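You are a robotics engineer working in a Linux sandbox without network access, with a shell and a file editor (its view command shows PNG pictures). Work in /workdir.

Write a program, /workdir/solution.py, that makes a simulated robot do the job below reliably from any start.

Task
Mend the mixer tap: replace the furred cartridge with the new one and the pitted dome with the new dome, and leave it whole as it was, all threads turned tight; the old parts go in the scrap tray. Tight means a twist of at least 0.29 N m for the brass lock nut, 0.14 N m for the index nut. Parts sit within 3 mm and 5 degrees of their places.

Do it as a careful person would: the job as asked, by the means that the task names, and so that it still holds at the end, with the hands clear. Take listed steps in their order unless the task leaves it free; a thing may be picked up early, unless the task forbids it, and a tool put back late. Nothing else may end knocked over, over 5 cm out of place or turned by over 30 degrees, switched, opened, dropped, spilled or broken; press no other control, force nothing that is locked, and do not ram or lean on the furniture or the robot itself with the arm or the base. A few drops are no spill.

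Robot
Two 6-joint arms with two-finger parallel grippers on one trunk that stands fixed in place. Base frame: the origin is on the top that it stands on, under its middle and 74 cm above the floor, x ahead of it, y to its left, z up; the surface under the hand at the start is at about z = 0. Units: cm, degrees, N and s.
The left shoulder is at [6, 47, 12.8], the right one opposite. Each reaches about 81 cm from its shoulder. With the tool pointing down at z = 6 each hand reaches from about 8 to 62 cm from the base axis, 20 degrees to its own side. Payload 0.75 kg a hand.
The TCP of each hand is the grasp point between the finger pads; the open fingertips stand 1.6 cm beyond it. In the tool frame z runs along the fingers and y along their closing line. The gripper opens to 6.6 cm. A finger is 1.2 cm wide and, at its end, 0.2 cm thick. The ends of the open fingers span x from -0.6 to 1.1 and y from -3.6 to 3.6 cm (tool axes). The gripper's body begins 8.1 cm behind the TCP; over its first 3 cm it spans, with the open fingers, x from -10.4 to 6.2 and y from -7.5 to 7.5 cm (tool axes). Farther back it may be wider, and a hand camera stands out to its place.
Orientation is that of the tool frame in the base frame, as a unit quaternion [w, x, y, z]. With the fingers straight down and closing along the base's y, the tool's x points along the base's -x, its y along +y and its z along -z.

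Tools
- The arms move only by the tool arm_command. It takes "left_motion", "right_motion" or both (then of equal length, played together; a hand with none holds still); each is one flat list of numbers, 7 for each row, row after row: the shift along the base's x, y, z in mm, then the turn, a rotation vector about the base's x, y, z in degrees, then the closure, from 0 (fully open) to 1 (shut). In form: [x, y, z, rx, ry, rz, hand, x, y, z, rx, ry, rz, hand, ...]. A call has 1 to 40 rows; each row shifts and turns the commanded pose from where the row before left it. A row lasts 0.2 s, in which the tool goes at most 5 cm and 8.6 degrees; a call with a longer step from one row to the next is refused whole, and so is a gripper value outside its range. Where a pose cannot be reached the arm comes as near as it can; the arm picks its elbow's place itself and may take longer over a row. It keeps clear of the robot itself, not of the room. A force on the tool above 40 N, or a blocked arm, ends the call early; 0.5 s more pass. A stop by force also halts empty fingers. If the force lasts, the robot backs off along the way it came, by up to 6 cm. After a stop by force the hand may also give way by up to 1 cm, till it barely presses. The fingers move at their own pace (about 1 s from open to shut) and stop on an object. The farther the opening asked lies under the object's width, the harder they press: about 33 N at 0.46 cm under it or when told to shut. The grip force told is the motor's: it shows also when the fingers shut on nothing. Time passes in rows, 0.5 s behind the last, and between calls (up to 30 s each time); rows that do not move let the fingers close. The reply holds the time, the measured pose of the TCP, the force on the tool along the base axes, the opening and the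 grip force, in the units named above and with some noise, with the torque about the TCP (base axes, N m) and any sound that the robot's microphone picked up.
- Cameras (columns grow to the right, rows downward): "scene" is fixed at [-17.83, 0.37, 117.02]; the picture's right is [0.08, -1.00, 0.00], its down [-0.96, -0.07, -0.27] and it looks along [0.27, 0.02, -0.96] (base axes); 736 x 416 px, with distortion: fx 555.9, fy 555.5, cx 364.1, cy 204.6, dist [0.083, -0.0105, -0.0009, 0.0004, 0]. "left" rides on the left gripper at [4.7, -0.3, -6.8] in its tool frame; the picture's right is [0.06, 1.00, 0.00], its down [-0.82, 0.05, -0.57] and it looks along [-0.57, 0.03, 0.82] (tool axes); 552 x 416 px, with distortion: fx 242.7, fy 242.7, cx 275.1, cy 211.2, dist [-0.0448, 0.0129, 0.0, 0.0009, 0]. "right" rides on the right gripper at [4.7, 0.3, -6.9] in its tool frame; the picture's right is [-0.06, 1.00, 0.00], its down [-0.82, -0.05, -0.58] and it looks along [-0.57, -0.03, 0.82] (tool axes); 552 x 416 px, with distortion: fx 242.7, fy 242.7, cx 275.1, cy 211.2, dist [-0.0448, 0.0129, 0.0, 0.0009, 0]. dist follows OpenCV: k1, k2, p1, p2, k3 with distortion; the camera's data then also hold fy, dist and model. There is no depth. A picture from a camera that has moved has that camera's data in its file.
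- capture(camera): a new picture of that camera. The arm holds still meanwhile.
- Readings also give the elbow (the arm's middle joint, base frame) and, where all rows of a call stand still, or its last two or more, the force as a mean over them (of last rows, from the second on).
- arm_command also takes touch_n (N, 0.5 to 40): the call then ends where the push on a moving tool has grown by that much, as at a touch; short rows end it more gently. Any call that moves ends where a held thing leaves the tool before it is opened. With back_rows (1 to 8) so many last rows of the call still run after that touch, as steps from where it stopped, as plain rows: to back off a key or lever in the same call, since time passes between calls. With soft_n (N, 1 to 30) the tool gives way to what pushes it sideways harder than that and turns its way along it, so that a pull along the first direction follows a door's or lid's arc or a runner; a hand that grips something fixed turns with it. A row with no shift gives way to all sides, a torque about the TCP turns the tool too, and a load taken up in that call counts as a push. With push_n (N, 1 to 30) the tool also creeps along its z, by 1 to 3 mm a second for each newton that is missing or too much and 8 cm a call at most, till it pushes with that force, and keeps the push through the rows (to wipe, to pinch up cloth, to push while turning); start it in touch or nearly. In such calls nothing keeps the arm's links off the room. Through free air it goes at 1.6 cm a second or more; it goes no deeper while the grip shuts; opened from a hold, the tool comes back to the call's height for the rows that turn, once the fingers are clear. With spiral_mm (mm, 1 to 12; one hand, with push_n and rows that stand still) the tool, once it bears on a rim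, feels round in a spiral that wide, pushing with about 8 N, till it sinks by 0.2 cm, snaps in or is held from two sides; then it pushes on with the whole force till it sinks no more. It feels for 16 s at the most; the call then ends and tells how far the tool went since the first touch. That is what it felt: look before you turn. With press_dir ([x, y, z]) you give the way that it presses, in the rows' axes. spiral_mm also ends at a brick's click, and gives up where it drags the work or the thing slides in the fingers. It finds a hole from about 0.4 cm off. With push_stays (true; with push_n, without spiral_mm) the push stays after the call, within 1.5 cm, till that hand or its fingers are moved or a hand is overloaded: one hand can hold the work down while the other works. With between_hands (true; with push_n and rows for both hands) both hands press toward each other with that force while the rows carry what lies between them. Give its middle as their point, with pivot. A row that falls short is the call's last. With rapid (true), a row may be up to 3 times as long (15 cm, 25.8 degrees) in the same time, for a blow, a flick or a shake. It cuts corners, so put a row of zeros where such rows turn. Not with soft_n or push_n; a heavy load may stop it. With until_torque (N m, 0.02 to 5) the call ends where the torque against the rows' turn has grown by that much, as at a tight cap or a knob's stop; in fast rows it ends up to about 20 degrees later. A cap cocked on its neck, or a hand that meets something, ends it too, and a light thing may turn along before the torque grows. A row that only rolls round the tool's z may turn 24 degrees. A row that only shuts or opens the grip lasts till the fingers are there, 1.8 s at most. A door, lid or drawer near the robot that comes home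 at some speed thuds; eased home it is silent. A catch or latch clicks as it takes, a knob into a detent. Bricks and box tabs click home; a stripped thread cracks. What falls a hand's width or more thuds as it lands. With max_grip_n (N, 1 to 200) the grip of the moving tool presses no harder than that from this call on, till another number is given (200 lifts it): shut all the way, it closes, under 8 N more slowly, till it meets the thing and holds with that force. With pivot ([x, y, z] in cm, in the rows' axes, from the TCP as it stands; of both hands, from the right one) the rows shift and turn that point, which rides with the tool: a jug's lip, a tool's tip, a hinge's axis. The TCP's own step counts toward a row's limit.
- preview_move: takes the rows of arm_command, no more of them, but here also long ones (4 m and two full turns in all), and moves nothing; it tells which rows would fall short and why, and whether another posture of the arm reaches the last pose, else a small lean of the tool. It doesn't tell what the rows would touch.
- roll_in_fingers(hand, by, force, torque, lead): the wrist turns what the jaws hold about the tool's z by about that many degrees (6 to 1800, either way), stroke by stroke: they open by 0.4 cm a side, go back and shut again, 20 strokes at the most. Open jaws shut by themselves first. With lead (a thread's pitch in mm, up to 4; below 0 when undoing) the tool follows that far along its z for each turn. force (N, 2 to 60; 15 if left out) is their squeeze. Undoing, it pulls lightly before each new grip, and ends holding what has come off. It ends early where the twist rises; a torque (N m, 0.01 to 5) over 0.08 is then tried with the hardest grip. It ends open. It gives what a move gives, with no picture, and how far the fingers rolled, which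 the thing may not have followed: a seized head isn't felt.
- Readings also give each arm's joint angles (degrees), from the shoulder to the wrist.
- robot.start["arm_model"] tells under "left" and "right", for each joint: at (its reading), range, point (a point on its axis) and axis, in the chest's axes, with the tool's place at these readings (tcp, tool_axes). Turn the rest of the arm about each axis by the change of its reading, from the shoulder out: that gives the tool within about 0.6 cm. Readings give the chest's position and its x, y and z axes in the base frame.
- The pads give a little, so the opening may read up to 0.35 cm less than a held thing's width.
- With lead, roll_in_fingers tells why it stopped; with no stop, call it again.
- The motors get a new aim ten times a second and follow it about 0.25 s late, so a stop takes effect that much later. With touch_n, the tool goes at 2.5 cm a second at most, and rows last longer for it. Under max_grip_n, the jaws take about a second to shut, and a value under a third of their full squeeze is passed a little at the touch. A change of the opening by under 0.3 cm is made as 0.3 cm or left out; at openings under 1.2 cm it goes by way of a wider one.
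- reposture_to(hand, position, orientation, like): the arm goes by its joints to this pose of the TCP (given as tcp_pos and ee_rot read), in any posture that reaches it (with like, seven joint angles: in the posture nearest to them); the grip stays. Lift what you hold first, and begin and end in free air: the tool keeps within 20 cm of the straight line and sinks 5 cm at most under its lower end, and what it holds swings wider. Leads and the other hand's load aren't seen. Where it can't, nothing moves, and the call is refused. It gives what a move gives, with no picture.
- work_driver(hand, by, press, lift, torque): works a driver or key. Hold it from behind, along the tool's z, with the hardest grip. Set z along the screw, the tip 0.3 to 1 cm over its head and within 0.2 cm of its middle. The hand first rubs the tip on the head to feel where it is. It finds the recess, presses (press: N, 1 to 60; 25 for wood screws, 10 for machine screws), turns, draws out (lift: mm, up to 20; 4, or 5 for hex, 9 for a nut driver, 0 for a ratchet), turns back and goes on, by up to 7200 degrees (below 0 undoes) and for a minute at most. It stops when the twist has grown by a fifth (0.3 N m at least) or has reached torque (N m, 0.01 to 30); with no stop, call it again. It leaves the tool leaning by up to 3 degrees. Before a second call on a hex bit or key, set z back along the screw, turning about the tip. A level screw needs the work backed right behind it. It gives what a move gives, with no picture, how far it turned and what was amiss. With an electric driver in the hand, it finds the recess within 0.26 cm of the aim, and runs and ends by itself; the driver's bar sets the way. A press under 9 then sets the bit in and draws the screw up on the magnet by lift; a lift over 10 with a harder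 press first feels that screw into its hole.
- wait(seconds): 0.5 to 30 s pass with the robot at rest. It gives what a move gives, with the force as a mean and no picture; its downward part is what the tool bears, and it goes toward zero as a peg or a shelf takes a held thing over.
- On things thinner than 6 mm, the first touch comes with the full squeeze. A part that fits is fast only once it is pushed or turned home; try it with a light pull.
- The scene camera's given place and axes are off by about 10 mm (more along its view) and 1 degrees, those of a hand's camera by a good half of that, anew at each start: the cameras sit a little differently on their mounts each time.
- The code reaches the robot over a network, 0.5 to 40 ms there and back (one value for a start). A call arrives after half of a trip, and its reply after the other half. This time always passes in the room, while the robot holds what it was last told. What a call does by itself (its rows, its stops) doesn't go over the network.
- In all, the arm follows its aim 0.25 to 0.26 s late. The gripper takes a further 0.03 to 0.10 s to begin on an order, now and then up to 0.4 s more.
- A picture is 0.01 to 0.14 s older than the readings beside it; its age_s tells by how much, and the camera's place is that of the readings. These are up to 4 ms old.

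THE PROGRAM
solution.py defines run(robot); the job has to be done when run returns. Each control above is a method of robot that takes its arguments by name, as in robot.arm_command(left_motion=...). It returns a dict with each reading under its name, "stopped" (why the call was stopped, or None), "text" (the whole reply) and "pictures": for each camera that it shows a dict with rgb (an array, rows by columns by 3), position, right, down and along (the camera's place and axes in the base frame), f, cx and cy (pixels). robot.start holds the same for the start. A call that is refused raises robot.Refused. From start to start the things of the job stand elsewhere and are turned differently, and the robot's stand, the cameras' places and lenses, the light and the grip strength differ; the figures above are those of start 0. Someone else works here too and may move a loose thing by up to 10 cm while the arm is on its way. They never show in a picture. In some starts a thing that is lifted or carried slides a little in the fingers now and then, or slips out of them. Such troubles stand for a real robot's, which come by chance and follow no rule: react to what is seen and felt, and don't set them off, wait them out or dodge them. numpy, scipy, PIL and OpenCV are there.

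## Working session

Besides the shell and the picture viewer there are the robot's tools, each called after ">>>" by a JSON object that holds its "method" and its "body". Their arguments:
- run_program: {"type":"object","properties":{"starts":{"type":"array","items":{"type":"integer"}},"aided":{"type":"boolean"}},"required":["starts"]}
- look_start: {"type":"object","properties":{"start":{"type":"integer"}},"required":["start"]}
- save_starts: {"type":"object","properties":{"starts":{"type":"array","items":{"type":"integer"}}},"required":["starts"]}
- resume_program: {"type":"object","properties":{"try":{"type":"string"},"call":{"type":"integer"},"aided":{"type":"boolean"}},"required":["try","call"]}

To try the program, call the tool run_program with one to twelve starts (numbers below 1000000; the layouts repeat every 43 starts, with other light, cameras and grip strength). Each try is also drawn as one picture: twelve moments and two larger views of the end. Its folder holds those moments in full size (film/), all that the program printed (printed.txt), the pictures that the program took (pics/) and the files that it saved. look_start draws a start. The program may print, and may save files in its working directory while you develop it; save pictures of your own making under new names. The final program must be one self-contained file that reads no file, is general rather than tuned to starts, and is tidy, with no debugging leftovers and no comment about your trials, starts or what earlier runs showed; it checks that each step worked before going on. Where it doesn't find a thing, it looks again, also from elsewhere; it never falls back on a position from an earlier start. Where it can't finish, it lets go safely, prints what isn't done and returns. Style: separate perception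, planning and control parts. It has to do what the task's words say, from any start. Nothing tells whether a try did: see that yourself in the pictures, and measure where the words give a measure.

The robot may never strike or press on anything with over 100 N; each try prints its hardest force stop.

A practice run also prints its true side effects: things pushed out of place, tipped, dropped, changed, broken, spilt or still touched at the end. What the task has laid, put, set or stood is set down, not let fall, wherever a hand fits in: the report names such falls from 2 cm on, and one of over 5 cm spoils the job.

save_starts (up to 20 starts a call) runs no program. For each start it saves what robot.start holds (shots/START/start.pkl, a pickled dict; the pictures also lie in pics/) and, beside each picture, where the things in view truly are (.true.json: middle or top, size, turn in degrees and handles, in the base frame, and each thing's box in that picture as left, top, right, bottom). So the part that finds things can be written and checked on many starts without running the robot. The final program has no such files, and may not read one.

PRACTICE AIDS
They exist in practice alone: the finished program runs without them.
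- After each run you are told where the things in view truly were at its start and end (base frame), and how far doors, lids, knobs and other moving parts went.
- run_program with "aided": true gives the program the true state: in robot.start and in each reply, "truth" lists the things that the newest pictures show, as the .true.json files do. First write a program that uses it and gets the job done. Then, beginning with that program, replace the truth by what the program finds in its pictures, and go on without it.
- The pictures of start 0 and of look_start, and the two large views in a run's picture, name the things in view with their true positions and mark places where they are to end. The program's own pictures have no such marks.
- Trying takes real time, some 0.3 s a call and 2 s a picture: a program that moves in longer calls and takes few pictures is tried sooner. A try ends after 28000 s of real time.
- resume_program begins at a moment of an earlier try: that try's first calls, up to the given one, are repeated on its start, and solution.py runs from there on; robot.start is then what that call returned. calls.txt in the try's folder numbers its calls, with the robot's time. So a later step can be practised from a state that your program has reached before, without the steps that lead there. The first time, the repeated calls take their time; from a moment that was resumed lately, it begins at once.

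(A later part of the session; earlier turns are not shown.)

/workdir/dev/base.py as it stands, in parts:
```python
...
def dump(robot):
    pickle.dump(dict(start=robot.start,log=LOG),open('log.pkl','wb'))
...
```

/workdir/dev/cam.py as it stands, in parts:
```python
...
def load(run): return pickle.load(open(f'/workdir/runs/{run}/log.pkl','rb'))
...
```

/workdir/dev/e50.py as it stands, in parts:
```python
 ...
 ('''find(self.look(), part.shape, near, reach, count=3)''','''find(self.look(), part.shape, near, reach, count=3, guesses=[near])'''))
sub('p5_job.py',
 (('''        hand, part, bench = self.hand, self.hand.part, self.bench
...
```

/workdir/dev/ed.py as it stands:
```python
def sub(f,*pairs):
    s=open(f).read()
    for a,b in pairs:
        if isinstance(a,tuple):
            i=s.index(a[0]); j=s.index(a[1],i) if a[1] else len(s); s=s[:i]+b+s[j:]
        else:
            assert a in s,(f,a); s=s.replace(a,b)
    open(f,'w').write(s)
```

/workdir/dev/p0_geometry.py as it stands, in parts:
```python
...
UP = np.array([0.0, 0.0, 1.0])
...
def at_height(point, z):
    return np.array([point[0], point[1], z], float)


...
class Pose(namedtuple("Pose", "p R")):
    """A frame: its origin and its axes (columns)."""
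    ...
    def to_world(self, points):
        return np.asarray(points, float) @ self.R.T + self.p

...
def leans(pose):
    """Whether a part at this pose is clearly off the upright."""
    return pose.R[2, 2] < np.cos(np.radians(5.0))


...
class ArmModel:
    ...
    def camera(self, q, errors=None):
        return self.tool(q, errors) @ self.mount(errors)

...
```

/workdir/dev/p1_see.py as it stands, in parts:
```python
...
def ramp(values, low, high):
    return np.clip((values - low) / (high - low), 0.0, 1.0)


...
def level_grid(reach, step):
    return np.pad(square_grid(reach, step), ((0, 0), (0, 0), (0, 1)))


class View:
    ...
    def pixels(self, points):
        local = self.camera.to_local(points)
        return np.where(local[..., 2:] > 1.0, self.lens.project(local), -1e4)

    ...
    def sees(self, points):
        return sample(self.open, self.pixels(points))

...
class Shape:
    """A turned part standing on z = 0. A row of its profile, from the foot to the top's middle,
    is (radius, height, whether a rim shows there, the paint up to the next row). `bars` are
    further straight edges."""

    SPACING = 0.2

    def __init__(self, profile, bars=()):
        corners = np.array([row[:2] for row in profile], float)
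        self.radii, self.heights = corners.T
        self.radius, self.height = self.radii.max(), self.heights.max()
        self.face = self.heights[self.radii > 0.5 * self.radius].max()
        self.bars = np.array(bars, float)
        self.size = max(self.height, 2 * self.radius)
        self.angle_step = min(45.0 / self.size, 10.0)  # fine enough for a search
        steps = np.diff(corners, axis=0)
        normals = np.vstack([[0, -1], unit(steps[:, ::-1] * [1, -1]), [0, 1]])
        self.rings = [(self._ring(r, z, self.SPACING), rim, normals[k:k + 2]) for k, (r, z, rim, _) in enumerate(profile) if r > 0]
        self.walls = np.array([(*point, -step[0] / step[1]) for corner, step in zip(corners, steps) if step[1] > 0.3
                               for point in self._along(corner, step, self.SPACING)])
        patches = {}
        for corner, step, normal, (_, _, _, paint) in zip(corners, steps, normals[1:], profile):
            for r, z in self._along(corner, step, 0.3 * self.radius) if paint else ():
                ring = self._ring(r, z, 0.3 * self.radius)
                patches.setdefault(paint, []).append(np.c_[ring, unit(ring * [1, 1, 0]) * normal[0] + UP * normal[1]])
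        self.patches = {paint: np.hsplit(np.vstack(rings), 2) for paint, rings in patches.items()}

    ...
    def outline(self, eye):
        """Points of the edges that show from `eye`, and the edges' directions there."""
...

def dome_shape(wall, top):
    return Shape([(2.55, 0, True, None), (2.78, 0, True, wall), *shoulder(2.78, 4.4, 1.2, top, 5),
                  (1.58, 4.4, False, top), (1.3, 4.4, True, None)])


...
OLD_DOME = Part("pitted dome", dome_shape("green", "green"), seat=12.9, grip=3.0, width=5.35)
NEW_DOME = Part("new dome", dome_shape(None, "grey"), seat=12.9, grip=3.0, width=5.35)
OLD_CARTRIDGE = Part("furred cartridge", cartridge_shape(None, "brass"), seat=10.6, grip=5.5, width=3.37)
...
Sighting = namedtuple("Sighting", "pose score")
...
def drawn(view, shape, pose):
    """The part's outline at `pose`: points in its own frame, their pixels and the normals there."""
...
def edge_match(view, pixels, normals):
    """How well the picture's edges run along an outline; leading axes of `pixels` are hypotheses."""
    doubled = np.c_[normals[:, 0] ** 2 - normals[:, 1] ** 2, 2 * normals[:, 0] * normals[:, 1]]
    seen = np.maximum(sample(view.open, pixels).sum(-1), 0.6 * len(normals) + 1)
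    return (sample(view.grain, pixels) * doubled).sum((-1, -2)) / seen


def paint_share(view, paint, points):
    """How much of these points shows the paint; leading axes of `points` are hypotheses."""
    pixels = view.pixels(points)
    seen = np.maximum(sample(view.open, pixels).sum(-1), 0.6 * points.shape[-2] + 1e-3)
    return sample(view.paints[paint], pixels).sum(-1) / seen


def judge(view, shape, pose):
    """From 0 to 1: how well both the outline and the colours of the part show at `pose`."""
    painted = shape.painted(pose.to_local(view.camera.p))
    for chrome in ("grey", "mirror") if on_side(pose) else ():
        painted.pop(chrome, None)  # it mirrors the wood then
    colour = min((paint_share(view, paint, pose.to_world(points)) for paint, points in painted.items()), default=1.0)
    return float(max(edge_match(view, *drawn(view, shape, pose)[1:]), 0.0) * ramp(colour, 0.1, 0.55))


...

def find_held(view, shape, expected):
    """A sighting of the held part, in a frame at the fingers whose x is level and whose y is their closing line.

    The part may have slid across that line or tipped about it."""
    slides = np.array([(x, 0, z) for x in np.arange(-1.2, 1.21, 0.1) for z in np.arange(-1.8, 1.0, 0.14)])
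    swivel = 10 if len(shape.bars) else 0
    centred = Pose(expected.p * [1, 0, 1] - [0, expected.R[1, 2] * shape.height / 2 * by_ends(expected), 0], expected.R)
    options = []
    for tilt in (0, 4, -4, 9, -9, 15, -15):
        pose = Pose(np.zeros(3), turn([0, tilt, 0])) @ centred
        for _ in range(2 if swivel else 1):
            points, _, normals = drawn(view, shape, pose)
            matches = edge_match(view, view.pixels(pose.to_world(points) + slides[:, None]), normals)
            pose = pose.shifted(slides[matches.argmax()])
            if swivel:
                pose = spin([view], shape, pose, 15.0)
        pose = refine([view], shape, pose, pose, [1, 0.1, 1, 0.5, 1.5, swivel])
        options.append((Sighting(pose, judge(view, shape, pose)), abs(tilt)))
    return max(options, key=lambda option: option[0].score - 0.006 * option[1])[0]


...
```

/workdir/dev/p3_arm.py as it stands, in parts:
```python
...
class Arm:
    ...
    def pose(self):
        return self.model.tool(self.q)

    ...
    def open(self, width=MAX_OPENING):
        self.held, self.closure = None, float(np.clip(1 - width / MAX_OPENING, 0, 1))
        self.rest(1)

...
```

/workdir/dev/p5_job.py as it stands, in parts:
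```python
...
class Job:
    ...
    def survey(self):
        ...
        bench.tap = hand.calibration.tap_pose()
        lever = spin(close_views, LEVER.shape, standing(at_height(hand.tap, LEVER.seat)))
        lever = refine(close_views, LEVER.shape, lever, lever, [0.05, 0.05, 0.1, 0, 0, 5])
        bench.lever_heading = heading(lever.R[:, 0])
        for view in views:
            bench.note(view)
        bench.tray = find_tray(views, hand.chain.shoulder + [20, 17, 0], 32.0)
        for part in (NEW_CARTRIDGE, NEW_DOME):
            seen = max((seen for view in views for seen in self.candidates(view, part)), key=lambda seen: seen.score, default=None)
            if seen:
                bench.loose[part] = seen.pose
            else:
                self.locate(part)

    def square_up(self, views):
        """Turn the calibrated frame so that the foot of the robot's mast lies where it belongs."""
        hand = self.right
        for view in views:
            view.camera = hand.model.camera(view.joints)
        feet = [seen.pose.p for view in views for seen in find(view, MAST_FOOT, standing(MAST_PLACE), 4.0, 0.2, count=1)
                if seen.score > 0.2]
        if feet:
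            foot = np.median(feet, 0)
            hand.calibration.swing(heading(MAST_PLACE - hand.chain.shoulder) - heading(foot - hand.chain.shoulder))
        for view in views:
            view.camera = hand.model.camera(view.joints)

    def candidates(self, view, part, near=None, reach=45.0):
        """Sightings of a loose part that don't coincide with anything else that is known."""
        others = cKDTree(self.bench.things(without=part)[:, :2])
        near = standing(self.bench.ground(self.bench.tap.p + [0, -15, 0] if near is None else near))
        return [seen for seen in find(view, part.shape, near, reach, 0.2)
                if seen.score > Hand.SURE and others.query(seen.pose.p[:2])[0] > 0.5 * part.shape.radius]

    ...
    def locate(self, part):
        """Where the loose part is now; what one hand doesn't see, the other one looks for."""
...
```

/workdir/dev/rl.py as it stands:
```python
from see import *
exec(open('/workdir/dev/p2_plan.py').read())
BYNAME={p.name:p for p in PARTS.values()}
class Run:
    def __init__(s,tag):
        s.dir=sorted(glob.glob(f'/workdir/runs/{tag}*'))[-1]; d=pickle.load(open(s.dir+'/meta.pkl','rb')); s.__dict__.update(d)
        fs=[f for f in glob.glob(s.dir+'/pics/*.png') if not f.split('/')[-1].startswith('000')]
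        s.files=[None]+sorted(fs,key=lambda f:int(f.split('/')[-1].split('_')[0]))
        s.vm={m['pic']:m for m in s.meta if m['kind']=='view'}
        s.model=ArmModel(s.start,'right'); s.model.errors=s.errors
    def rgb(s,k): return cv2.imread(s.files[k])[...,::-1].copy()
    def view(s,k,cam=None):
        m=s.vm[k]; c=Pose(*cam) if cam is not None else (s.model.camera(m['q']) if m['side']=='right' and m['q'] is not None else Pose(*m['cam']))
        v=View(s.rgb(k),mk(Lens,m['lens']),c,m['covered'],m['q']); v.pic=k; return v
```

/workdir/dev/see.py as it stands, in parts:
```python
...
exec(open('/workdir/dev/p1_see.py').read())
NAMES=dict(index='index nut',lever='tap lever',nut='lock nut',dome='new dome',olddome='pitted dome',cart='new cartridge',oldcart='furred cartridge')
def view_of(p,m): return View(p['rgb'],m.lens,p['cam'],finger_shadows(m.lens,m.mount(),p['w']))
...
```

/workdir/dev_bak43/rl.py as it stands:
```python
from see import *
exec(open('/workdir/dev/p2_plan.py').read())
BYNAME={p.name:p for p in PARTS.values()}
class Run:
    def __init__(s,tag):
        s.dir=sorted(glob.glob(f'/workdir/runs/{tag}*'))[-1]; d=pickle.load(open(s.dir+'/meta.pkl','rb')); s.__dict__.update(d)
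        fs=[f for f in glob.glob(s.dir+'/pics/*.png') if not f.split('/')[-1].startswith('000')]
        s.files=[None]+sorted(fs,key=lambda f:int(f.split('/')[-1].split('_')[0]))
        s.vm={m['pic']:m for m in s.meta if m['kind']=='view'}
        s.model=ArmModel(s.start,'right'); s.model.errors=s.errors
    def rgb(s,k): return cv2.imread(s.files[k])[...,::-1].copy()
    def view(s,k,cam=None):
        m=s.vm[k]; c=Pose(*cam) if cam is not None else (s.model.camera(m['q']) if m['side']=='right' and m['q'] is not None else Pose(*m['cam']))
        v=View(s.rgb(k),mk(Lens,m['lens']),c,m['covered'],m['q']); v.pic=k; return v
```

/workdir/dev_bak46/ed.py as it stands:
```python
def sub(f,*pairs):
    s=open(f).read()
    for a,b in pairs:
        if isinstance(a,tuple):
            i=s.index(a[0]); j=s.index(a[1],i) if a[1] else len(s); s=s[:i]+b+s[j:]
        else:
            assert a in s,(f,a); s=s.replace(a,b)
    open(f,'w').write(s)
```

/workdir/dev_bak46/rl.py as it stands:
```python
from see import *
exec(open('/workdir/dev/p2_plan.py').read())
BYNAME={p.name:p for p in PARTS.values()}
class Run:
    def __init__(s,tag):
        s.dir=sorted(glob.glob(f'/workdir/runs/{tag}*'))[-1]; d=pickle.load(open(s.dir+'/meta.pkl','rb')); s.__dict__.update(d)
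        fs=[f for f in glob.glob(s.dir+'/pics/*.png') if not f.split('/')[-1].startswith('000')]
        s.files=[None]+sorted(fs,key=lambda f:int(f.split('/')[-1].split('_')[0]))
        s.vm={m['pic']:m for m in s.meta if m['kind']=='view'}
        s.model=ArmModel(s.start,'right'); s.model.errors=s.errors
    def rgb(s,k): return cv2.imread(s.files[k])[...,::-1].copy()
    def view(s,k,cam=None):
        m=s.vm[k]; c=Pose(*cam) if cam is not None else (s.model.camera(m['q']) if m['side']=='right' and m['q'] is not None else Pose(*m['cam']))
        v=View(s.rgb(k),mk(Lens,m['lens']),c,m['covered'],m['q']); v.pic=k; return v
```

View /workdir/dev/view/b.png

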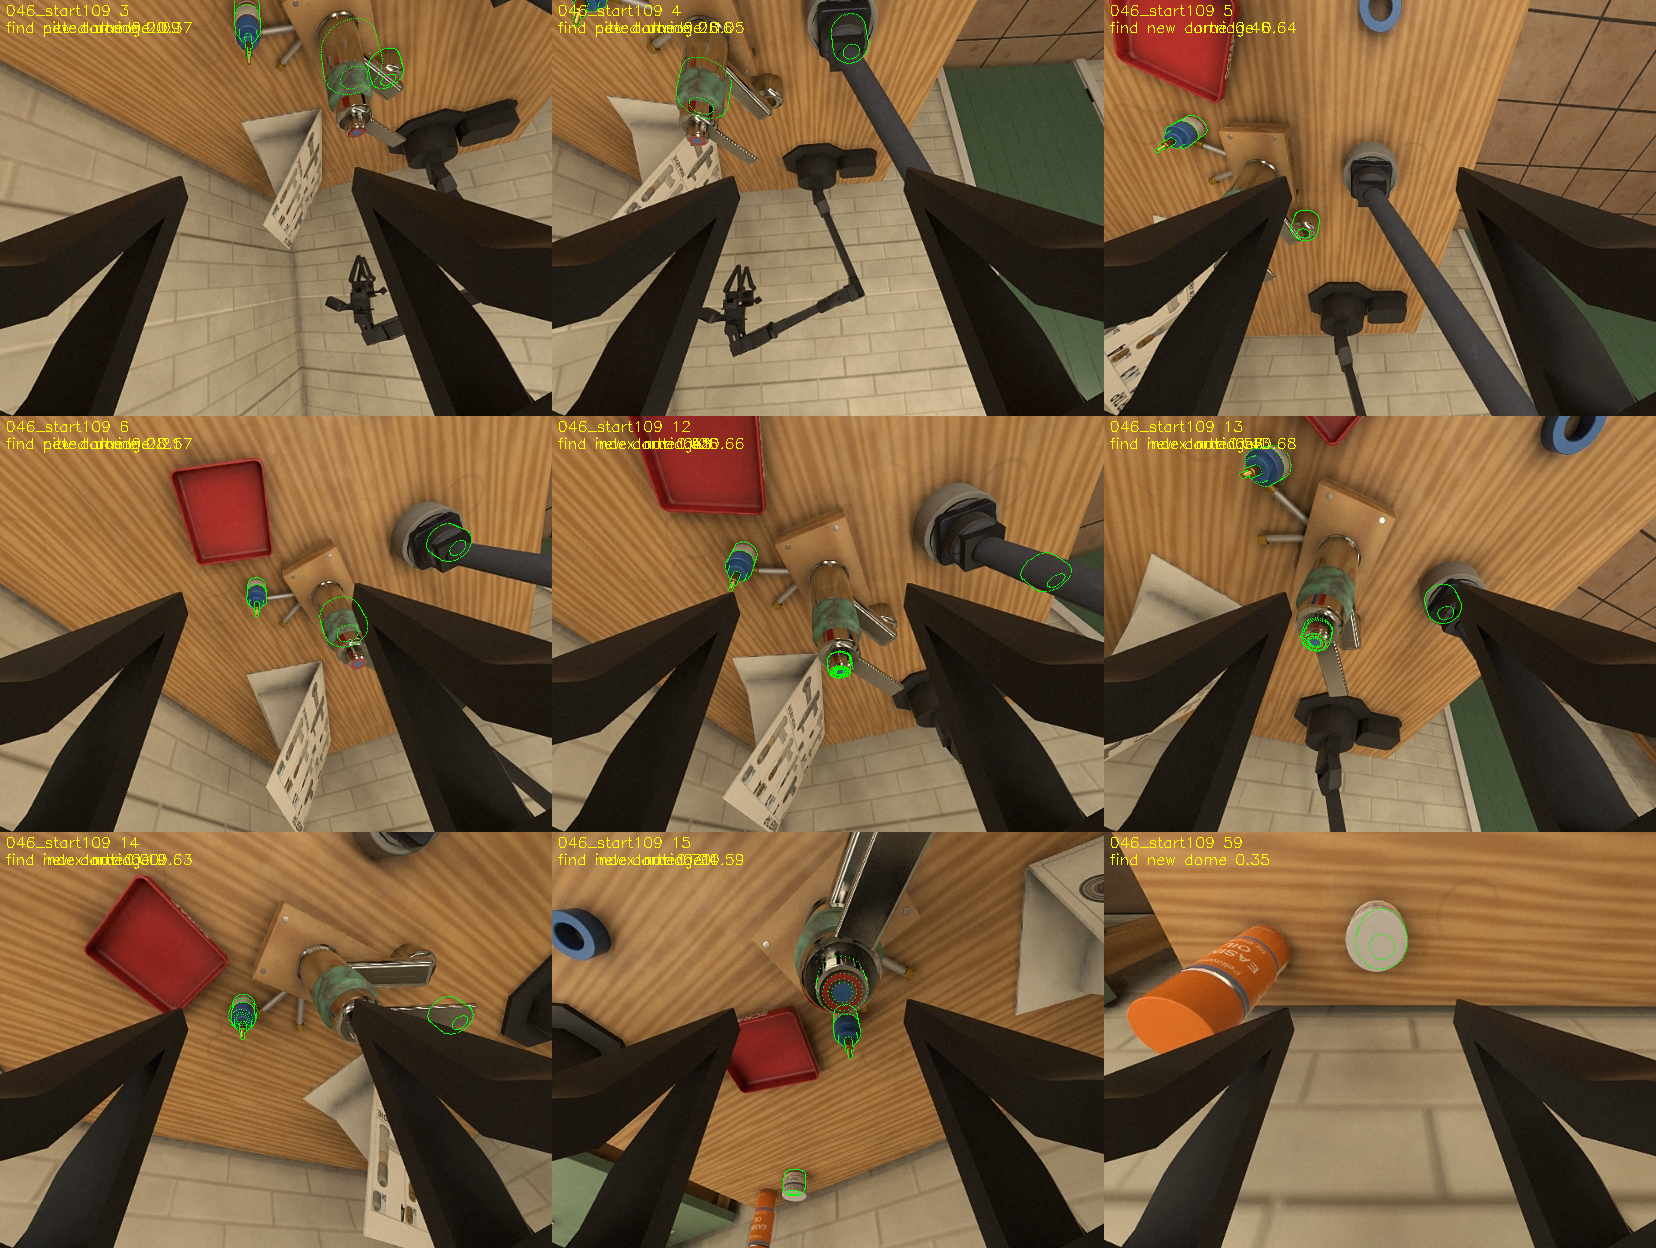

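```bash
cd /workdir/dev; nproc; cat see.py | head -30; cat > q.py <<'EOF'
from rl import *
import multiprocessing as mp, pickle
def one(d):
    try: R=Run(d.split('/')[-1])
    except Exception as e: return []
    T={t['name']:t for t in R.start.get('truth',[])}
    if 'index nut' not in T: return []
    off=R.tap-at_height(T['index nut']['centre'],0); out=[]; sh=NEW_DOME.shape
    for m in R.meta:
        if m['kind']=='find' and m['shape']=='new dome' and m['pic'] in R.vm and abs(m['near'][0][2])<1 and R.vm[m['pic']]['side']=='right':
            tr=[t for t in (R.vm[m['pic']]['truth'] or []) if t['name']=='new dome'] or ([T['new dome']] if 'new dome' in T else [])
            if not tr: continue
            res=[(Pose(*p),s) for p,s in m['res'] if s>0.17]
            if not res: continue
            v=R.view(m['pic'],m['cam'])
            for p,s in res[:3]:
                pts,pix,nor=drawn(v,sh,p); hole=(np.linalg.norm(pts[:,:2],axis=1)<1.35)
                eh=float(edge_match(v,pix[hole],nor[hole])) if hole.sum() else -1
                inner=p.to_world(level_grid(0.8,0.4).reshape(-1,3)+UP*4.4)
                wh=float(paint_share(v,'white',inner)); gr=float(paint_share(v,'grey',inner))
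                err=np.linalg.norm((p.p-off)[:2]-np.array(tr[0]['centre'][:2]))
                out.append((d.split('/')[-1],m['pic'],m['reach'],round(float(err),1),round(s,2),round(eh,2),round(wh,2),round(gr,2),np.round(p.p[:2],1).tolist(),round(float(np.linalg.norm(v.camera.p-p.p))),round(float(v.sees(inner).mean()),1)))
    return out
ds=[d for d in sorted(glob.glob('/workdir/runs/*')) if d.split('/')[-1][:3] in('033','034','035','036','046','045','044')]
with mp.Pool(4) as P: res=sum(P.map(one,ds),[])
pickle.dump(res,open('q.pkl','wb')); print(len(res))
EOF
time python3 q.py
```

```text
2
from lib import *
exec(open('/workdir/dev/p1_see.py').read())
NAMES=dict(index='index nut',lever='tap lever',nut='lock nut',dome='new dome',olddome='pitted dome',cart='new cartridge',oldcart='furred cartridge')
def view_of(p,m): return View(p['rgb'],m.lens,p['cam'],finger_shadows(m.lens,m.mount(),p['w']))
def overlay(v,shape,pose,size=420,col=(0,255,255)):
    _,px,n=drawn(v,shape,pose); lo,hi=px.min(0),px.max(0); c=(lo+hi)/2; s=size/((hi-lo).max()*1.25+6)
    M=np.array([[s,0,size/2-s*c[0]],[0,s,size/2-s*c[1]]]); im=cv2.warpAffine(np.clip(v.rgb*(.6+.4/255*v.open[...,None])*1.15,0,255).astype(np.uint8),M,(size,size),flags=cv2.INTER_CUBIC)
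    for q in px@M[:,:2].T+M[:,2]: cv2.circle(im,(int(q[0]*8),int(q[1]*8)),9,col,-1,cv2.LINE_AA,3)
    return im
def true_pose(p,X,key):
    for t in p['truth'] or []:
        if NAMES[key] in t['name']:
            s=np.array([6,-47,0.]); a=heading(X['tap']-s)-heading(np.array([19,-5,0])-s); c=np.array([*t['centre'][:2],t['foot_top_z'][0]],float); yaw=t['yaw']+270
            if key=='lever': c-=level(yaw)*3.45
            return Pose(turn(UP*a)@(c-s)+s,turn(UP*(yaw+a)))
PARTS=dict(index=INDEX_NUT,lever=LEVER,nut=LOCK_NUT,dome=NEW_DOME,olddome=OLD_DOME,cart=NEW_CARTRIDGE,oldcart=OLD_CARTRIDGE)
SHAPES={k:p.shape for k,p in PARTS.items()}
3145
real	0m33.572s
user	1m0.181s
sys	0m3.898s
```

```bash
cd /workdir/dev; cat > q2.py <<'EOF'
import pickle,numpy as np
res=pickle.load(open('q.pkl','rb'))
T=[r for r in res if r[3]<1.6]; F=[r for r in res if r[3]>4]
tub=[r for r in F if r[8][0]>50 and r[8][1]<-35]
pc=lambda L,i:np.percentile([r[i] for r in L],[0,1,5,25,50,75,95,99,100]).round(2)
for n,L in(('true',[r for r in T if r[4]>0.28]),('true close',[r for r in T if r[2]<=3]),('false>.28',[r for r in F if r[4]>0.28]),('tub>.2',[r for r in tub if r[4]>0.2])):
    print(n,len(L)); 
    for k,i in(('score',4),('hole',5),('white',6),('grey',7)): print('  ',k,pc(L,i))
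print(*sorted([r for r in F if r[4]>0.36],key=lambda r:-r[4])[:50],sep='\n')
print(); print(*sorted([r for r in T if r[4]>0.28],key=lambda r:r[5])[:25],sep='\n')
EOF
python3 q2.py
```

```text
true 524
   score [0.29 0.35 0.46 0.53 0.57 0.62 0.68 0.73 0.82]
   hole [0.1  0.22 0.53 0.84 0.89 0.93 0.95 0.97 0.98]
   white [0.   0.   0.   0.   0.   0.   0.06 0.4  1.  ]
   grey [0.   0.   0.   0.03 0.08 0.23 0.84 1.   1.  ]
true close 69
   score [0.49 0.5  0.52 0.55 0.58 0.61 0.63 0.7  0.7 ]
   hole [0.46 0.47 0.55 0.75 0.78 0.92 0.98 0.98 0.98]
   white [0. 0. 0. 0. 0. 0. 0. 0. 0.]
   grey [0.   0.   0.   0.   0.13 0.26 0.46 0.52 0.53]
false>.28 732
   score [0.29 0.29 0.29 0.31 0.35 0.39 0.46 0.51 0.59]
   hole [-0.21 -0.09 -0.03  0.03  0.1   0.19  0.31  0.39  0.88]
   white [0.   0.   0.   0.   0.07 1.   1.   1.   1.  ]
   grey [0.   0.02 0.23 0.95 1.   1.   1.   1.   1.  ]
tub>.2 287
   score [0.21 0.21 0.23 0.34 0.38 0.42 0.48 0.53 0.55]
   hole [-0.05 -0.01  0.    0.    0.09  0.18  0.24  0.27  0.31]
   white [0.   0.03 0.61 1.   1.   1.   1.   1.   1.  ]
   grey [0.   0.07 0.78 1.   1.   1.   1.   1.   1.  ]
('034_start14', 14, 45.0, 17.9, 0.59, 0.88, 0.0, 0.18, [30.5, 7.2], 41, 1.0)
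('033_start4', 10, 45.0, 69.5, 0.55, 0.26, 1.0, 1.0, [61.7, -44.6], 53, 1.0)
('033_start42', 10, 45.0, 69.5, 0.55, 0.26, 1.0, 1.0, [61.7, -44.6], 53, 1.0)
('035_start17', 10, 45.0, 56.0, 0.54, 0.19, 1.0, 1.0, [66.5, -44.8], 56, 1.0)
('034_start14', 59, 14.0, 13.5, 0.53, 0.5, 0.0, 0.99, [1.0, 1.5], 33, 1.0)
('036_start28', 10, 45.0, 63.9, 0.53, 0.31, 1.0, 1.0, [66.7, -44.9], 56, 1.0)
('036_start34', 13, 45.0, 17.6, 0.52, 0.1, 0.04, 0.23, [25.4, 6.2], 38, 1.0)
('036_start28', 10, 45.0, 63.2, 0.51, 0.06, 1.0, 1.0, [65.8, -45.1], 55, 1.0)
('045_start14', 10, 45.0, 75.2, 0.51, 0.25, 1.0, 1.0, [65.3, -46.1], 55, 1.0)
('046_start111', 14, 45.0, 15.9, 0.51, 0.34, 0.05, 0.22, [38.0, -3.9], 39, 1.0)
('034_start2', 13, 45.0, 23.4, 0.5, 0.27, 0.01, 0.18, [25.9, 9.8], 40, 1.0)
('035_start16', 14, 45.0, 17.3, 0.5, 0.23, 0.0, 0.1, [23.7, 2.5], 40, 1.0)
('035_start17', 14, 45.0, 8.2, 0.5, 0.26, 0.0, 0.16, [31.1, 5.5], 40, 1.0)
('034_start11', 10, 45.0, 33.8, 0.49, 0.25, 1.0, 1.0, [67.2, -44.5], 56, 1.0)
('034_start13', 8, 45.0, 76.7, 0.49, 0.29, 1.0, 1.0, [78.0, -47.8], 73, 1.0)
('035_start17', 8, 45.0, 56.0, 0.49, 0.24, 1.0, 1.0, [66.1, -45.1], 64, 0.9)
('044_start10', 10, 45.0, 51.5, 0.49, 0.07, 1.0, 1.0, [65.6, -45.6], 54, 1.0)
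('046_start105', 8, 45.0, 67.8, 0.49, 0.22, 1.0, 1.0, [66.5, -43.9], 64, 0.8)
('046_start109', 10, 45.0, 76.0, 0.49, 0.15, 1.0, 1.0, [62.6, -43.0], 53, 1.0)
('033_start4', 10, 45.0, 68.9, 0.48, 0.02, 1.0, 1.0, [61.0, -44.7], 53, 1.0)
('033_start42', 10, 45.0, 68.9, 0.48, 0.02, 1.0, 1.0, [61.0, -44.7], 53, 1.0)
('034_start5', 14, 45.0, 15.8, 0.48, 0.22, 0.0, 0.21, [31.2, 4.9], 40, 1.0)
('034_start6', 18, 45.0, 13.9, 0.48, 0.13, 0.0, 0.98, [-0.4, 2.1], 41, 1.0)
('034_start7', 10, 45.0, 63.2, 0.48, 0.21, 1.0, 1.0, [65.7, -44.8], 56, 1.0)
('045_start14', 10, 45.0, 75.3, 0.48, 0.24, 1.0, 1.0, [65.5, -46.2], 55, 1.0)
('033_start1', 8, 45.0, 67.9, 0.47, 0.2, 1.0, 1.0, [66.6, -43.6], 64, 0.6)
('033_start19', 8, 45.0, 67.9, 0.47, 0.2, 1.0, 1.0, [66.6, -43.6], 64, 0.6)
('033_start23', 7, 45.0, 16.5, 0.47, 0.18, 0.0, 1.0, [0.7, 4.0], 58, 0.8)
('033_start23', 9, 45.0, 74.8, 0.47, -0.0, 0.08, 0.08, [60.1, -43.7], 53, 0.0)
('033_start4', 18, 45.0, 11.6, 0.47, 0.42, 0.0, 0.53, [-1.7, -0.3], 41, 0.3)
('033_start42', 18, 45.0, 11.6, 0.47, 0.42, 0.0, 0.53, [-1.7, -0.3], 41, 0.3)
('034_start5', 10, 45.0, 45.8, 0.47, 0.25, 1.0, 1.0, [66.5, -45.4], 56, 1.0)
('036_start28', 18, 45.0, 18.1, 0.47, 0.38, 0.0, 0.51, [-2.4, -0.8], 43, 0.4)
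('045_start10', 10, 45.0, 51.5, 0.47, 0.05, 1.0, 1.0, [65.4, -45.8], 53, 1.0)
('045_start2', 10, 45.0, 50.1, 0.47, 0.22, 1.0, 1.0, [70.9, -50.5], 57, 1.0)
('045_start25', 10, 45.0, 50.1, 0.47, 0.22, 1.0, 1.0, [70.9, -50.5], 57, 1.0)
('034_start14', 12, 45.0, 21.8, 0.46, -0.02, 0.0, 0.23, [-8.8, 4.2], 48, 0.1)
('034_start7', 18, 45.0, 18.7, 0.46, 0.35, 0.0, 0.58, [-2.5, -0.3], 44, 0.4)
('036_start28', 8, 45.0, 63.2, 0.46, 0.19, 1.0, 1.0, [66.2, -44.5], 64, 1.0)
('036_start38', 12, 45.0, 46.3, 0.46, 0.01, 0.0, 0.72, [-7.9, 3.3], 47, 0.4)
('044_start0', 10, 45.0, 45.0, 0.46, 0.04, 1.0, 1.0, [60.2, -50.4], 52, 1.0)
('044_start14', 8, 45.0, 75.0, 0.46, 0.19, 0.95, 0.95, [65.3, -45.0], 64, 0.6)
('044_start14', 12, 45.0, 21.8, 0.46, -0.02, 0.0, 0.22, [-8.7, 3.9], 48, 0.1)
('046_start108', 10, 45.0, 65.7, 0.46, 0.2, 1.0, 1.0, [66.2, -44.8], 55, 1.0)
('033_start1', 10, 45.0, 68.5, 0.45, 0.24, 1.0, 1.0, [67.3, -43.8], 55, 1.0)
('033_start19', 10, 45.0, 68.5, 0.45, 0.24, 1.0, 1.0, [67.3, -43.8], 55, 1.0)
('033_start4', 10, 45.0, 67.8, 0.45, -0.0, 1.0, 1.0, [59.7, -44.7], 52, 1.0)
('033_start42', 10, 45.0, 67.8, 0.45, -0.0, 1.0, 1.0, [59.7, -44.7], 52, 1.0)
('034_start14', 10, 45.0, 75.5, 0.45, 0.24, 1.0, 1.0, [65.5, -45.5], 55, 1.0)
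('034_start2', 9, 45.0, 55.5, 0.45, 0.07, 1.0, 1.0, [66.1, -44.5], 56, 0.9)

('035_start20', 19, 45.0, 0.5, 0.35, 0.1, 1.0, 1.0, [18.4, 5.5], 38, 1.0)
('046_start106', 19, 45.0, 1.0, 0.32, 0.11, 1.0, 1.0, [18.4, 4.7], 37, 1.0)
('033_start23', 14, 45.0, 0.1, 0.29, 0.14, 0.2, 1.0, [13.3, 14.7], 44, 1.0)
('045_start14', 19, 45.0, 0.9, 0.44, 0.19, 1.0, 1.0, [14.0, 8.4], 37, 0.8)
('034_start14', 19, 45.0, 0.9, 0.48, 0.22, 1.0, 1.0, [13.4, 8.6], 37, 0.6)
('034_start2', 14, 45.0, 1.0, 0.35, 0.22, 0.42, 0.9, [19.8, -13.8], 36, 1.0)
('046_start109', 8, 45.0, 0.7, 0.34, 0.24, 0.42, 0.62, [13.3, 15.4], 70, 1.0)
('033_start23', 7, 45.0, 0.1, 0.33, 0.26, 0.33, 0.56, [13.4, 14.5], 65, 1.0)
('034_start7', 14, 45.0, 0.7, 0.45, 0.31, 0.3, 0.98, [14.3, -6.8], 37, 1.0)
('046_start109', 7, 45.0, 0.1, 0.39, 0.35, 0.1, 0.19, [13.1, 14.7], 65, 1.0)
('033_start23', 5, 45.0, 0.6, 0.47, 0.4, 0.14, 0.25, [13.2, 14.1], 56, 1.0)
('034_start14', 8, 45.0, 0.6, 0.54, 0.4, 0.0, 0.01, [12.4, 7.8], 65, 0.1)
('046_start100', 14, 45.0, 0.4, 0.36, 0.4, 0.16, 0.74, [12.8, 7.9], 38, 1.0)
('046_start108', 9, 45.0, 0.1, 0.36, 0.43, 0.0, 0.08, [13.4, -5.7], 54, 0.2)
('045_start3', 8, 45.0, 0.3, 0.53, 0.44, 0.0, 0.02, [29.2, -22.0], 48, 0.2)
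('034_start2', 66, 3.0, 0.6, 0.56, 0.46, 0.0, 0.3, [13.8, -10.8], 14, 1.0)
('033_start13', 91, 3.0, 0.6, 0.61, 0.47, 0.0, 0.33, [18.4, 0.8], 14, 1.0)
('046_start100', 8, 45.0, 0.6, 0.57, 0.47, 0.0, 0.02, [13.0, 7.5], 64, 0.1)
('034_start2', 67, 3.0, 0.4, 0.53, 0.48, 0.0, 0.28, [13.7, -10.8], 13, 1.0)
('036_start33', 9, 45.0, 0.2, 0.54, 0.49, 0.0, 0.0, [14.8, -2.1], 55, 0.1)
('044_start3', 8, 45.0, 0.3, 0.51, 0.49, 0.0, 0.05, [29.3, -22.0], 48, 0.3)
('036_start31', 14, 45.0, 0.5, 0.48, 0.5, 0.27, 0.93, [19.1, -4.1], 38, 1.0)
('046_start109', 5, 45.0, 0.5, 0.46, 0.5, 0.03, 0.05, [13.0, 14.3], 56, 1.0)
('033_start23', 4, 45.0, 0.5, 0.48, 0.51, 0.06, 0.15, [13.0, 14.3], 55, 1.0)
('034_start3', 8, 45.0, 0.3, 0.52, 0.51, 0.0, 0.03, [29.3, -22.1], 48, 0.4)
```

```bash
cd /workdir/dev; cat > e.py <<'EOF'
from ed import sub
sub('p1_see.py',
('''is (radius, height, whether a rim shows there, the paint up to the next row). `bars` are
    further straight edges."""''','''is (radius, height, whether a rim shows there, the paint up to the next row). `bars` are
    further straight edges; `bore` is the radius of a hole that tells it from things of like outline."""'''),
("def __init__(self, profile, bars=()):","def __init__(self, profile, bars=(), bore=0.0):"),
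("        self.bars = np.array(bars, float)\n","        self.bars, self.bore = np.array(bars, float), bore\n"),
("def dome_shape(wall, top):","def dome_shape(wall, top, bore=0.0):"),
("(1.58, 4.4, False, top), (1.3, 4.4, True, None)])","(1.58, 4.4, False, top), (1.3, 4.4, True, None)], bore=bore)"),
('dome_shape(None, "grey")','dome_shape(None, "grey", bore=1.3)'),
('''    return float(max(edge_match(view, *drawn(view, shape, pose)[1:]), 0.0) * ramp(colour, 0.1, 0.55))
''','''    points, pixels, normals = drawn(view, shape, pose)
    score = max(edge_match(view, pixels, normals), 0.0) * ramp(colour, 0.1, 0.55)
    if shape.bore and not leans(pose):
        hole = np.linalg.norm(points[:, :2], axis=1) < shape.bore + 0.05
        score *= ramp(edge_match(view, pixels[hole], normals[hole]), 0.1, 0.5)
    return float(score)
'''),
('''def find_held(''','''def most_seen(sightings):
    """The pose that the sightings agree on best, given a list of them for each view; or None."""
    def support(one):
        return one.score + sum(max((seen.score for seen in some if np.linalg.norm(seen.pose.p - one.pose.p) < 1.5), default=0)
                               for some in sightings)

    best = max(itertools.chain(*sightings), key=support, default=None)
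    return best and best.pose


def find_held('''))
sub('p5_job.py',
(('            seen = max((seen for view in views for seen in self.candidates','    def square_up'),'''            bench.loose[part] = most_seen([self.candidates(view, part) for view in views]) or self.locate(part)

'''))
EOF
python3 e.py; cat > q.py <<'EOF'
from rl import *
import multiprocessing as mp, pickle
def one(d):
    try: R=Run(d.split('/')[-1])
    except Exception as e: return []
    T={t['name']:t for t in R.start.get('truth',[])}
    if 'index nut' not in T or 'new dome' not in T: return []
    off=R.tap-at_height(T['index nut']['centre'],0); out=[]; sh=NEW_DOME.shape; S=[]
    for m in R.meta:
        if m.get('shape')!='new dome' or m['pic'] not in R.vm: continue
        v=R.view(m['pic'],m['cam'])
        if m['kind']=='find' and m['reach']==45 and m['pic']<=20:
            s=[Sighting(Pose(*p),judge(v,sh,Pose(*p))) for p,s in m['res'] if s>0.28]; S.append([x for x in s if x.score>0.28])
        elif m['res'] and (m['kind']!='find' or m['reach']<=14 or m['near'][0][2]>5):
            p,s=m['res'][0]; out.append((m['kind'],m.get('reach'),d.split('/')[-1],m['pic'],round(s,2),round(judge(v,sh,Pose(*p)),2)))
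    p=most_seen(S); tr=np.array(T['new dome']['centre'][:2])
    e=lambda q:np.linalg.norm((q.p-off)[:2]-tr)
    out.append(('survey',0,d.split('/')[-1],round(e(p),1) if p else None,round(sum(max([x.score for x in s if e(x.pose)<1.6],default=0) for s in S),2),[(np.round(x.pose.p[:2]).tolist(),round(x.score,2)) for s in S for x in s if e(x.pose)>3]))
    return out
ds=[d for d in sorted(glob.glob('/workdir/runs/*')) if d.split('/')[-1][:3] in('033','034','035','036','046','045','044','040','039')]
with mp.Pool(2) as P: res=sum(P.map(one,ds),[])
for r in res:
    if r[0]=='survey' and (r[3] is None or r[3]>0.8 or r[4]<1.5 or r[5]): print(r)
for k in('find','held','ontap','fallen','fit'):
    L=[r for r in res if r[0]==k]; print(k,len(L)); print(*[r for r in L if r[5]<r[4]-0.05],sep='\n')
EOF
time python3 q.py
```

```text
('survey', 0, '033_start23', np.float64(0.5), 1.26, [])
('survey', 0, '033_start4', np.float64(0.2), 2.37, [([-2.0, -0.0], 0.37)])
('survey', 0, '033_start42', np.float64(0.2), 2.37, [([-2.0, -0.0], 0.37)])
('survey', 0, '034_start11', np.float64(1.0), 3.02, [])
('survey', 0, '034_start14', np.float64(0.5), 4.93, [([30.0, 7.0], 0.51)])
('survey', 0, '034_start7', np.float64(0.1), 2.66, [([-2.0, -0.0], 0.29), ([17.0, 13.0], 0.28)])
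('survey', 0, '035_start24', np.float64(0.1), 1.19, [])
('survey', 0, '036_start24', np.float64(0.1), 1.19, [])
('survey', 0, '036_start28', np.float64(0.1), 1.82, [([-2.0, -1.0], 0.33)])
('survey', 0, '040_start0', np.float64(0.1), 2.07, [([12.0, 7.0], 0.3)])
('survey', 0, '040_start7', np.float64(0.1), 3.35, [([-2.0, -0.0], 0.42)])
('survey', 0, '044_start21', np.float64(0.3), 2.32, [([30.0, 2.0], 0.38)])
('survey', 0, '046_start101', np.float64(0.9), 6.38, [])
('survey', 0, '046_start109', np.float64(0.5), 0.46, [])
('survey', 0, '046_start111', np.float64(0.1), 3.0, [([38.0, -4.0], 0.31)])
find 128
('find', 3.0, '034_start2', 66, 0.56, 0.5)
('find', 14.0, '046_start109', 59, 0.35, 0.0)
('find', 3.0, '046_start109', 60, 0.25, 0.0)
('find', 3.0, '046_start109', 61, 0.2, 0.02)
('find', 3.0, '046_start109', 62, 0.13, 0.0)
('find', 14.0, '046_start109', 63, 0.34, 0.0)
('find', 3.0, '046_start109', 64, 0.25, 0.0)
('find', 3.0, '046_start109', 65, 0.25, 0.0)
('find', 3.0, '046_start109', 72, 0.27, 0.0)
('find', 3.0, '046_start109', 73, 0.26, 0.0)
('find', 3.0, '046_start109', 74, 0.25, 0.0)
('find', 3.0, '046_start109', 81, 0.28, 0.0)
('find', 3.0, '046_start109', 82, 0.27, 0.0)
('find', 3.0, '046_start109', 83, 0.25, 0.0)
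('find', 3.0, '046_start109', 90, 0.28, 0.0)
('find', 3.0, '046_start109', 91, 0.23, 0.0)
('find', 3.0, '046_start109', 92, 0.25, 0.0)
held 101

ontap 50

fallen 9
('fallen', None, '046_start109', 69, np.float64(0.24), 0.0)
('fallen', None, '046_start109', 70, np.float64(0.24), 0.0)
('fallen', None, '046_start109', 71, np.float64(0.24), 0.0)
('fallen', None, '046_start109', 78, np.float64(0.24), 0.0)
('fallen', None, '046_start109', 79, np.float64(0.24), 0.0)
('fallen', None, '046_start109', 80, np.float64(0.24), 0.0)
('fallen', None, '046_start109', 87, np.float64(0.23), 0.0)
('fallen', None, '046_start109', 88, np.float64(0.23), 0.0)
('fallen', None, '046_start109', 89, np.float64(0.23), 0.0)
fit 0

real	0m43.195s
user	1m14.393s
sys	0m4.833s
```

```bash
cd /workdir/dev; grep -B8 -A4 "stopped in" ../runs/046_start105/log.txt | cut -c1-250; echo; awk '/> install index nut/{f=1} f' ../runs/046_start108/log.txt | cut -c1-270 | head -150
```

```text
  67   > grip_on_tap index nut -48.43
  71    see_on_tap index nut -> [24.09  0.4  19.66]/121 s0.67 TRUE [24.   0.  19.7] tilt 0 err [-0.02  0.04 -0.04]
  79    settle failed [0.07 0.16 0.3 ]
  85    slide [24.1   0.36 21.7 ]/y-48/t0 4.00 -> -0.14 p [24.16  0.55 21.56] F [ 5.8 12.5  5.5]
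  93    settle failed [0.1  0.24 0.1 ]
  94    close 30.00 -> 2.26
  94   > unscrew index nut
 109    close 30.00 -> 2.26
 111    TEXT arm_command ['stopped in row 2 (right hand): the force on the tool passed its limit at 40 N (the readings are from after the stop); the commanded pose is now the measured one']
 128    close 30.00 -> 2.29
 143    close 30.00 -> 2.29
 158    close 30.00 -> 2.29
 174    close 30.00 -> 2.26

 885 > install index nut
 885  > pick index nut
 885   > stand_up index nut
 885    > locate index nut
 885     > seek_standing index nut [ 35.85 -19.98   0.  ]/-150
 891         find 70 index nut [[ 35.9  -19.86  -0.03]/0 s0.67, [ 24.48 -22.35  -0.  ]/-0 s0.00, [ 24.11 -21.71   0.  ]/-0 s0.00]
 891   plan_pick right index nut [ 35.9  -19.86  -0.03]/0 -> [ 35.9  -19.86   1.97]/y45/t0 room 5.0
 891   > grip index nut [ 35.9  -19.86  -0.03]/0 [ 35.9  -19.86   1.97]/y45/t0
 896       find 71 index nut [[ 35.87 -20.     0.04]/0 s0.64, [ 35.87 -20.     0.04]/0 s0.64]
 896    measure index nut [ 35.9  -19.86  -0.03]/0 3.00 -> [ 35.87 -20.     0.04]/0 TRUE [ 35.8 -20.    0. ] tilt 0 err [-0.03  0.01  0.04]
 904    slide [ 35.87 -20.     2.04]/y45/t0 4.00 -> -0.04 p [ 35.84 -20.     2.01] F [-3.4 -4.8  0.1]
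 905    close 30.00 -> 2.28
 908   inspect -> True index nut hold [-0.05 -0.    1.97] pitch -0.6 s0.77 TRUE [ 35.8 -20.    4. ] tilt 0 err [-0.02 -0.01 -0.02]
 908  > mount index nut
 908   plan_put [24.1  -0.01 19.7 ] None -> [24.1  -0.01 19.7 ]/30
 908   > lower_onto_tap .
 913    inspect -> True index nut hold [-0.01  0.01  1.93] pitch -0.2 s0.82 TRUE [23.8  0.1 22.3] tilt 0 err [-0.02 -0.02  0.04]
 921    settle failed [-0.12 -0.02  0.05]
 929    settle failed [ 0.01  0.11 -0.02]
 934    slide [24.1  -0.02 21.73]/y75/t0 2.00 -> 0.26 p [24.08  0.01 21.99] F [ 5.5 14.2  7.9]
 938    slide [24.1  -0.02 21.13]/y75/t0 2.00 -> 0.86 p [24.08  0.02 21.99] F [ 2.5  7.2 13.5]
 942   > grip_on_tap index nut 186.42
 948    see_on_tap index nut -> [24.12 -0.01 20.11]/120 s0.67 TRUE [24.   0.  20.1] tilt 0 err [0.02 0.   0.01]
 958    slide [24.1  -0.01 22.11]/y-174/t0 4.00 -> -0.10 p [24.15 -0.21 22.02] F [ -3.5 -10.1  -4. ]
 960    close 30.00 -> 2.28
 960   > screw_on index nut
 967    _tighten [0.08, 4.50, 0.14] [0.10, 0.10, 0.10] 40.00 -> [235.00, None] z 21.91 [0.07 0.09 0.07 0.06 0.05 0.1 ]
 977    close 30.00 -> 2.28
 984    _tighten [0.08, 4.50, 0.14] [0.10, 0.10, 0.10] 40.00 -> [235.00, None] z 21.64 [0.11 0.09 0.06 0.09 0.05 0.1 ]
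 993    close 30.00 -> 2.32
1000    _tighten [0.08, 4.50, 0.14] [0.10, 0.10, 0.10] 40.00 -> [235.00, None] z 22.00 [0.12 0.04 0.07 0.1  0.08 0.09]
1011    settle failed [0.06 0.18 0.46]
1012    close 30.00 -> 2.24
1022    _tighten [0.08, 4.50, 0.14] [0.10, 0.10, 0.10] 40.00 -> [163.00, 0.23] z 21.35 [0.16 0.11 0.09 0.29 0.35]
1025    !! TROUBLE in screw_on the index nut jams on its thread p [24.44  0.04 21.36] w 4.03
1025  > free_hand
1030  > detach index nut
1030   > grip_on_tap index nut -48.58
1043    find_leaning [75, 76, 77] [24.52 -0.16 19.8 ]/118 s0.70 tilt 15 dir 161 mid [24.32 -0.09 20.57] [([24.0, 0.0, 20.7], 0)]
1043    see_on_tap index nut -> [24.52 -0.16 19.8 ]/118 s0.67 TRUE [24.   0.  19.9] tilt 0 err [ 0.42 -0.15 -0.1 ]
1059    slide [24.02  0.01 21.73]/y-201/t15 4.00 -> -0.21 p [24.07  0.04 21.52] F [3.1 9.2 4.6]
1060    close 30.00 -> 2.28
1071   slide [24.02 -0.   23.  ]/y-201/t15 30.00 -> 1.29 p [23.99  0.01 21.71] F [ -3.4  -5.2 -35.6]
1071   !! TROUBLE in detach the index nut doesn't come off p [23.99  0.01 21.71] w 2.28
1071  > free_hand
1073   slide [23.99  0.01 19.71]/y-200/t16 3.00 -> 1.97 p [24.    0.01 21.68] F [ 2.1  9.7 13.4]
1078  > detach index nut
1078   > grip_on_tap index nut -48.58
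1093    find_leaning [78, 79, 80] [24.52 -0.17 19.85]/119 s0.67 tilt 16 dir 159 mid [24.32 -0.09 20.62] [([24.0, 0.0, 20.7], 0)]
1093    see_on_tap index nut -> [24.52 -0.17 19.85]/119 s0.67 TRUE [24.   0.  19.9] tilt 0 err [ 0.42 -0.16 -0.05]
1104    slide [24.02  0.02 21.78]/y-200/t16 4.00 -> -0.09 p [23.95  0.06 21.69] F [ 3.3 10.2  3.8]
1106    close 30.00 -> 2.28
1117   TEXT arm_command ['stopped in row 2 (right hand): the force on the tool passed its limit at 40 N (the readings are from after the stop); the commanded pose is now the measured one']
1119   TEXT arm_command ['stopped in row 2 (right hand): the force on the tool passed its limit at 41 N (the readings are from after the stop); the commanded pose is now the measured one']
1121   TEXT arm_command ['stopped in row 1 (right hand): the held thing left the tool; the commanded pose is now the measured one']
1121   !! TROUBLE in slide the part left the fingers p [24.82 -1.05 27.74] w 0.0
1121  > free_hand
1124  > detach index nut
1124   > grip_on_tap index nut -48.58
1137    find_leaning [81, 82, 83] [24.49 -0.15 19.87]/119 s0.67 tilt 15 dir 158 mid [24.3  -0.08 20.64] [([24.0, 0.0, 20.7], 0)]
1137    see_on_tap index nut -> [24.49 -0.15 19.87]/119 s0.67 TRUE [24.   0.  19.9] tilt 0 err [ 0.39 -0.14 -0.03]
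1148    settle failed [-0.01  0.17 -0.01]
1153    slide [24.02  0.04 21.8 ]/y-200/t15 4.00 -> -0.01 p [24.1   0.02 21.8 ] F [ 3.9 14.4  4.7]
1158    close 30.00 -> 2.32
1167   TEXT arm_command ['stopped in row 2 (right hand): the force on the tool passed its limit at 40 N (the readings are from after the stop); the commanded pose is now the measured one']
1168   TEXT arm_command ['stopped in row 2 (right hand): the held thing left the tool; the commanded pose is now the measured one']
1168   !! TROUBLE in slide the part left the fingers p [24.34 -0.46 26.29] w 0.0
1168  > free_hand
1173  > detach index nut
1173   > grip_on_tap index nut -48.58
1187    find_leaning [84, 85, 86] [24.12  0.   19.85]/120 s0.68 tilt 1 dir -110 mid [24.12 -0.   20.65] [([24.0, 0.0, 20.7], 0)]
1187    see_on_tap index nut -> [24.12  0.   19.85]/120 s0.67 TRUE [24.   0.  19.9] tilt 0 err [ 0.02  0.01 -0.05]
1201    slide [24.1  -0.01 21.7 ]/y-49/t0 4.00 -> -0.04 p [24.03 -0.09 21.66] F [1.9 4.9 1.4]
1210    close 30.00 -> 2.28
1210   > unscrew index nut
1222    close 30.00 -> 2.24
1240    close 30.00 -> 2.28
1255    close 30.00 -> 2.28
1264    slide [24.18  0.04 23.16]/y-221/t0 7.00 -> 0.05 p [24.25  0.04 23.11] F [ -4.4 -12.8  -6.6]
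1267   inspect -> True index nut hold [-0.06  0.01  1.63] pitch -0.8 s0.74 TRUE [24.1  0.1 21.8] tilt 1 err [-0.02  0.02  0.  ]
1267  > mount index nut
1267   plan_put [24.1  -0.01 19.7 ] None -> [24.1  -0.01 19.7 ]/-120
1267   > lower_onto_tap .
1272    inspect -> True index nut hold [-0.07  0.01  1.64] pitch -0.8 s0.82 TRUE [24.  -0.1 22. ] tilt 1 err [-0.01 -0.03  0.06]
1288    slide [24.1  -0.06 21.44]/y71/t1 2.00 -> 0.25 p [24.08 -0.04 21.69] F [0.6 3.8 7.6]
1289    slide [24.1  -0.06 20.84]/y71/t1 2.00 -> 0.84 p [24.08 -0.04 21.68] F [ 4.6 10.6 10.1]
1293   > grip_on_tap index nut 186.42
1298    see_on_tap index nut -> [24.13 -0.01 20.1 ]/120 s0.70 TRUE [24.   0.  20.1] tilt 0 err [0.03 0.   0.  ]
1312    slide [24.1  -0.01 22.1 ]/y-174/t0 4.00 -> -0.63 p [24.03 -0.38 21.47] F [0.1 1.5 2.2]
1317    close 30.00 -> 2.28
1317   > screw_on index nut
1324    _tighten [0.08, 4.50, 0.14] [0.10, 0.10, 0.10] 40.00 -> [235.00, None] z 22.06 [0.07 0.07 0.06 0.06 0.05 0.08]
1331    close 30.00 -> 2.28
1338    _tighten [0.08, 4.50, 0.14] [0.10, 0.10, 0.10] 40.00 -> [235.00, None] z 21.82 [0.06 0.06 0.09 0.1  0.07 0.07]
1342    close 30.00 -> 2.28
1349    _tighten [0.08, 4.50, 0.14] [0.10, 0.10, 0.10] 40.00 -> [235.00, None] z 21.62 [0.07 0.09 0.06 0.08 0.07 0.07]
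1360    close 30.00 -> 2.28
1367    _tighten [0.08, 4.50, 0.14] [0.10, 0.10, 0.10] 40.00 -> [235.00, None] z 21.58 [0.07 0.05 0.1  0.09 0.08 0.08]
1375    close 30.00 -> 2.28
1400    _tighten [0.08, 4.50, 0.14] [0.10, 0.10, 0.10] 10.00 -> [235.00, None] z 21.98 [0.06 0.11 0.09 0.12 0.08 0.12 0.09 0.11 0.11 0.1  0.09 0.11 0.09 0.08 0.06 0.12 0.07 0.08 0.08 0.1  0.06 0.07]
1404    close 30.00 -> 2.28
1429    _tighten [0.08, 4.50, 0.14] [0.10, 0.10, 0.10] 10.00 -> [235.00, None] z 21.87 [0.07 0.05 0.12 0.12 0.1  0.09 0.09 0.1  0.09 0.1  0.11 0.08 0.1  0.13 0.12 0.07 0.12 0.03 0.1  0.06 0.06 0.1 ]
1433    close 30.00 -> 2.28
1450    _tighten [0.08, 4.50, 0.14] [0.10, 0.10, 0.10] 10.00 -> [32.00, 0.23] z 21.64 [0.11 0.2  0.22 0.27 0.3  0.33]
1453   > sits index nut
1457    see_on_tap index nut -> [24.1  -0.02 19.75]/120 s0.66 TRUE [24.   0.  19.7] tilt 0 err [ 0.   -0.01  0.05]
1457 > check_scrap
1457  > discard pitted dome
1457   > locate_tray
1464   > locate pitted dome
1464    > seek_standing pitted dome [ 20.56 -24.51   0.4 ]/75
1468        find 93 pitted dome [[ 20.57 -24.64   0.27]/0 s0.84, [ 21.98 -28.4    0.43]/0 s0.03]
1468  > discard furred cartridge
1468   > locate_tray
1474   > locate furred cartridge
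1474    > seek_standing furred cartridge [ 16.72 -18.1    0.4 ]/135
1477        find 96 furred cartridge [[ 16.63 -18.21   0.45]/-0 s0.50, [29.81 -4.12  0.4 ]/0 s0.01]
1477 > free_hand
1483 END t 1648.5 real 2247 cpu 65 mem 233
```

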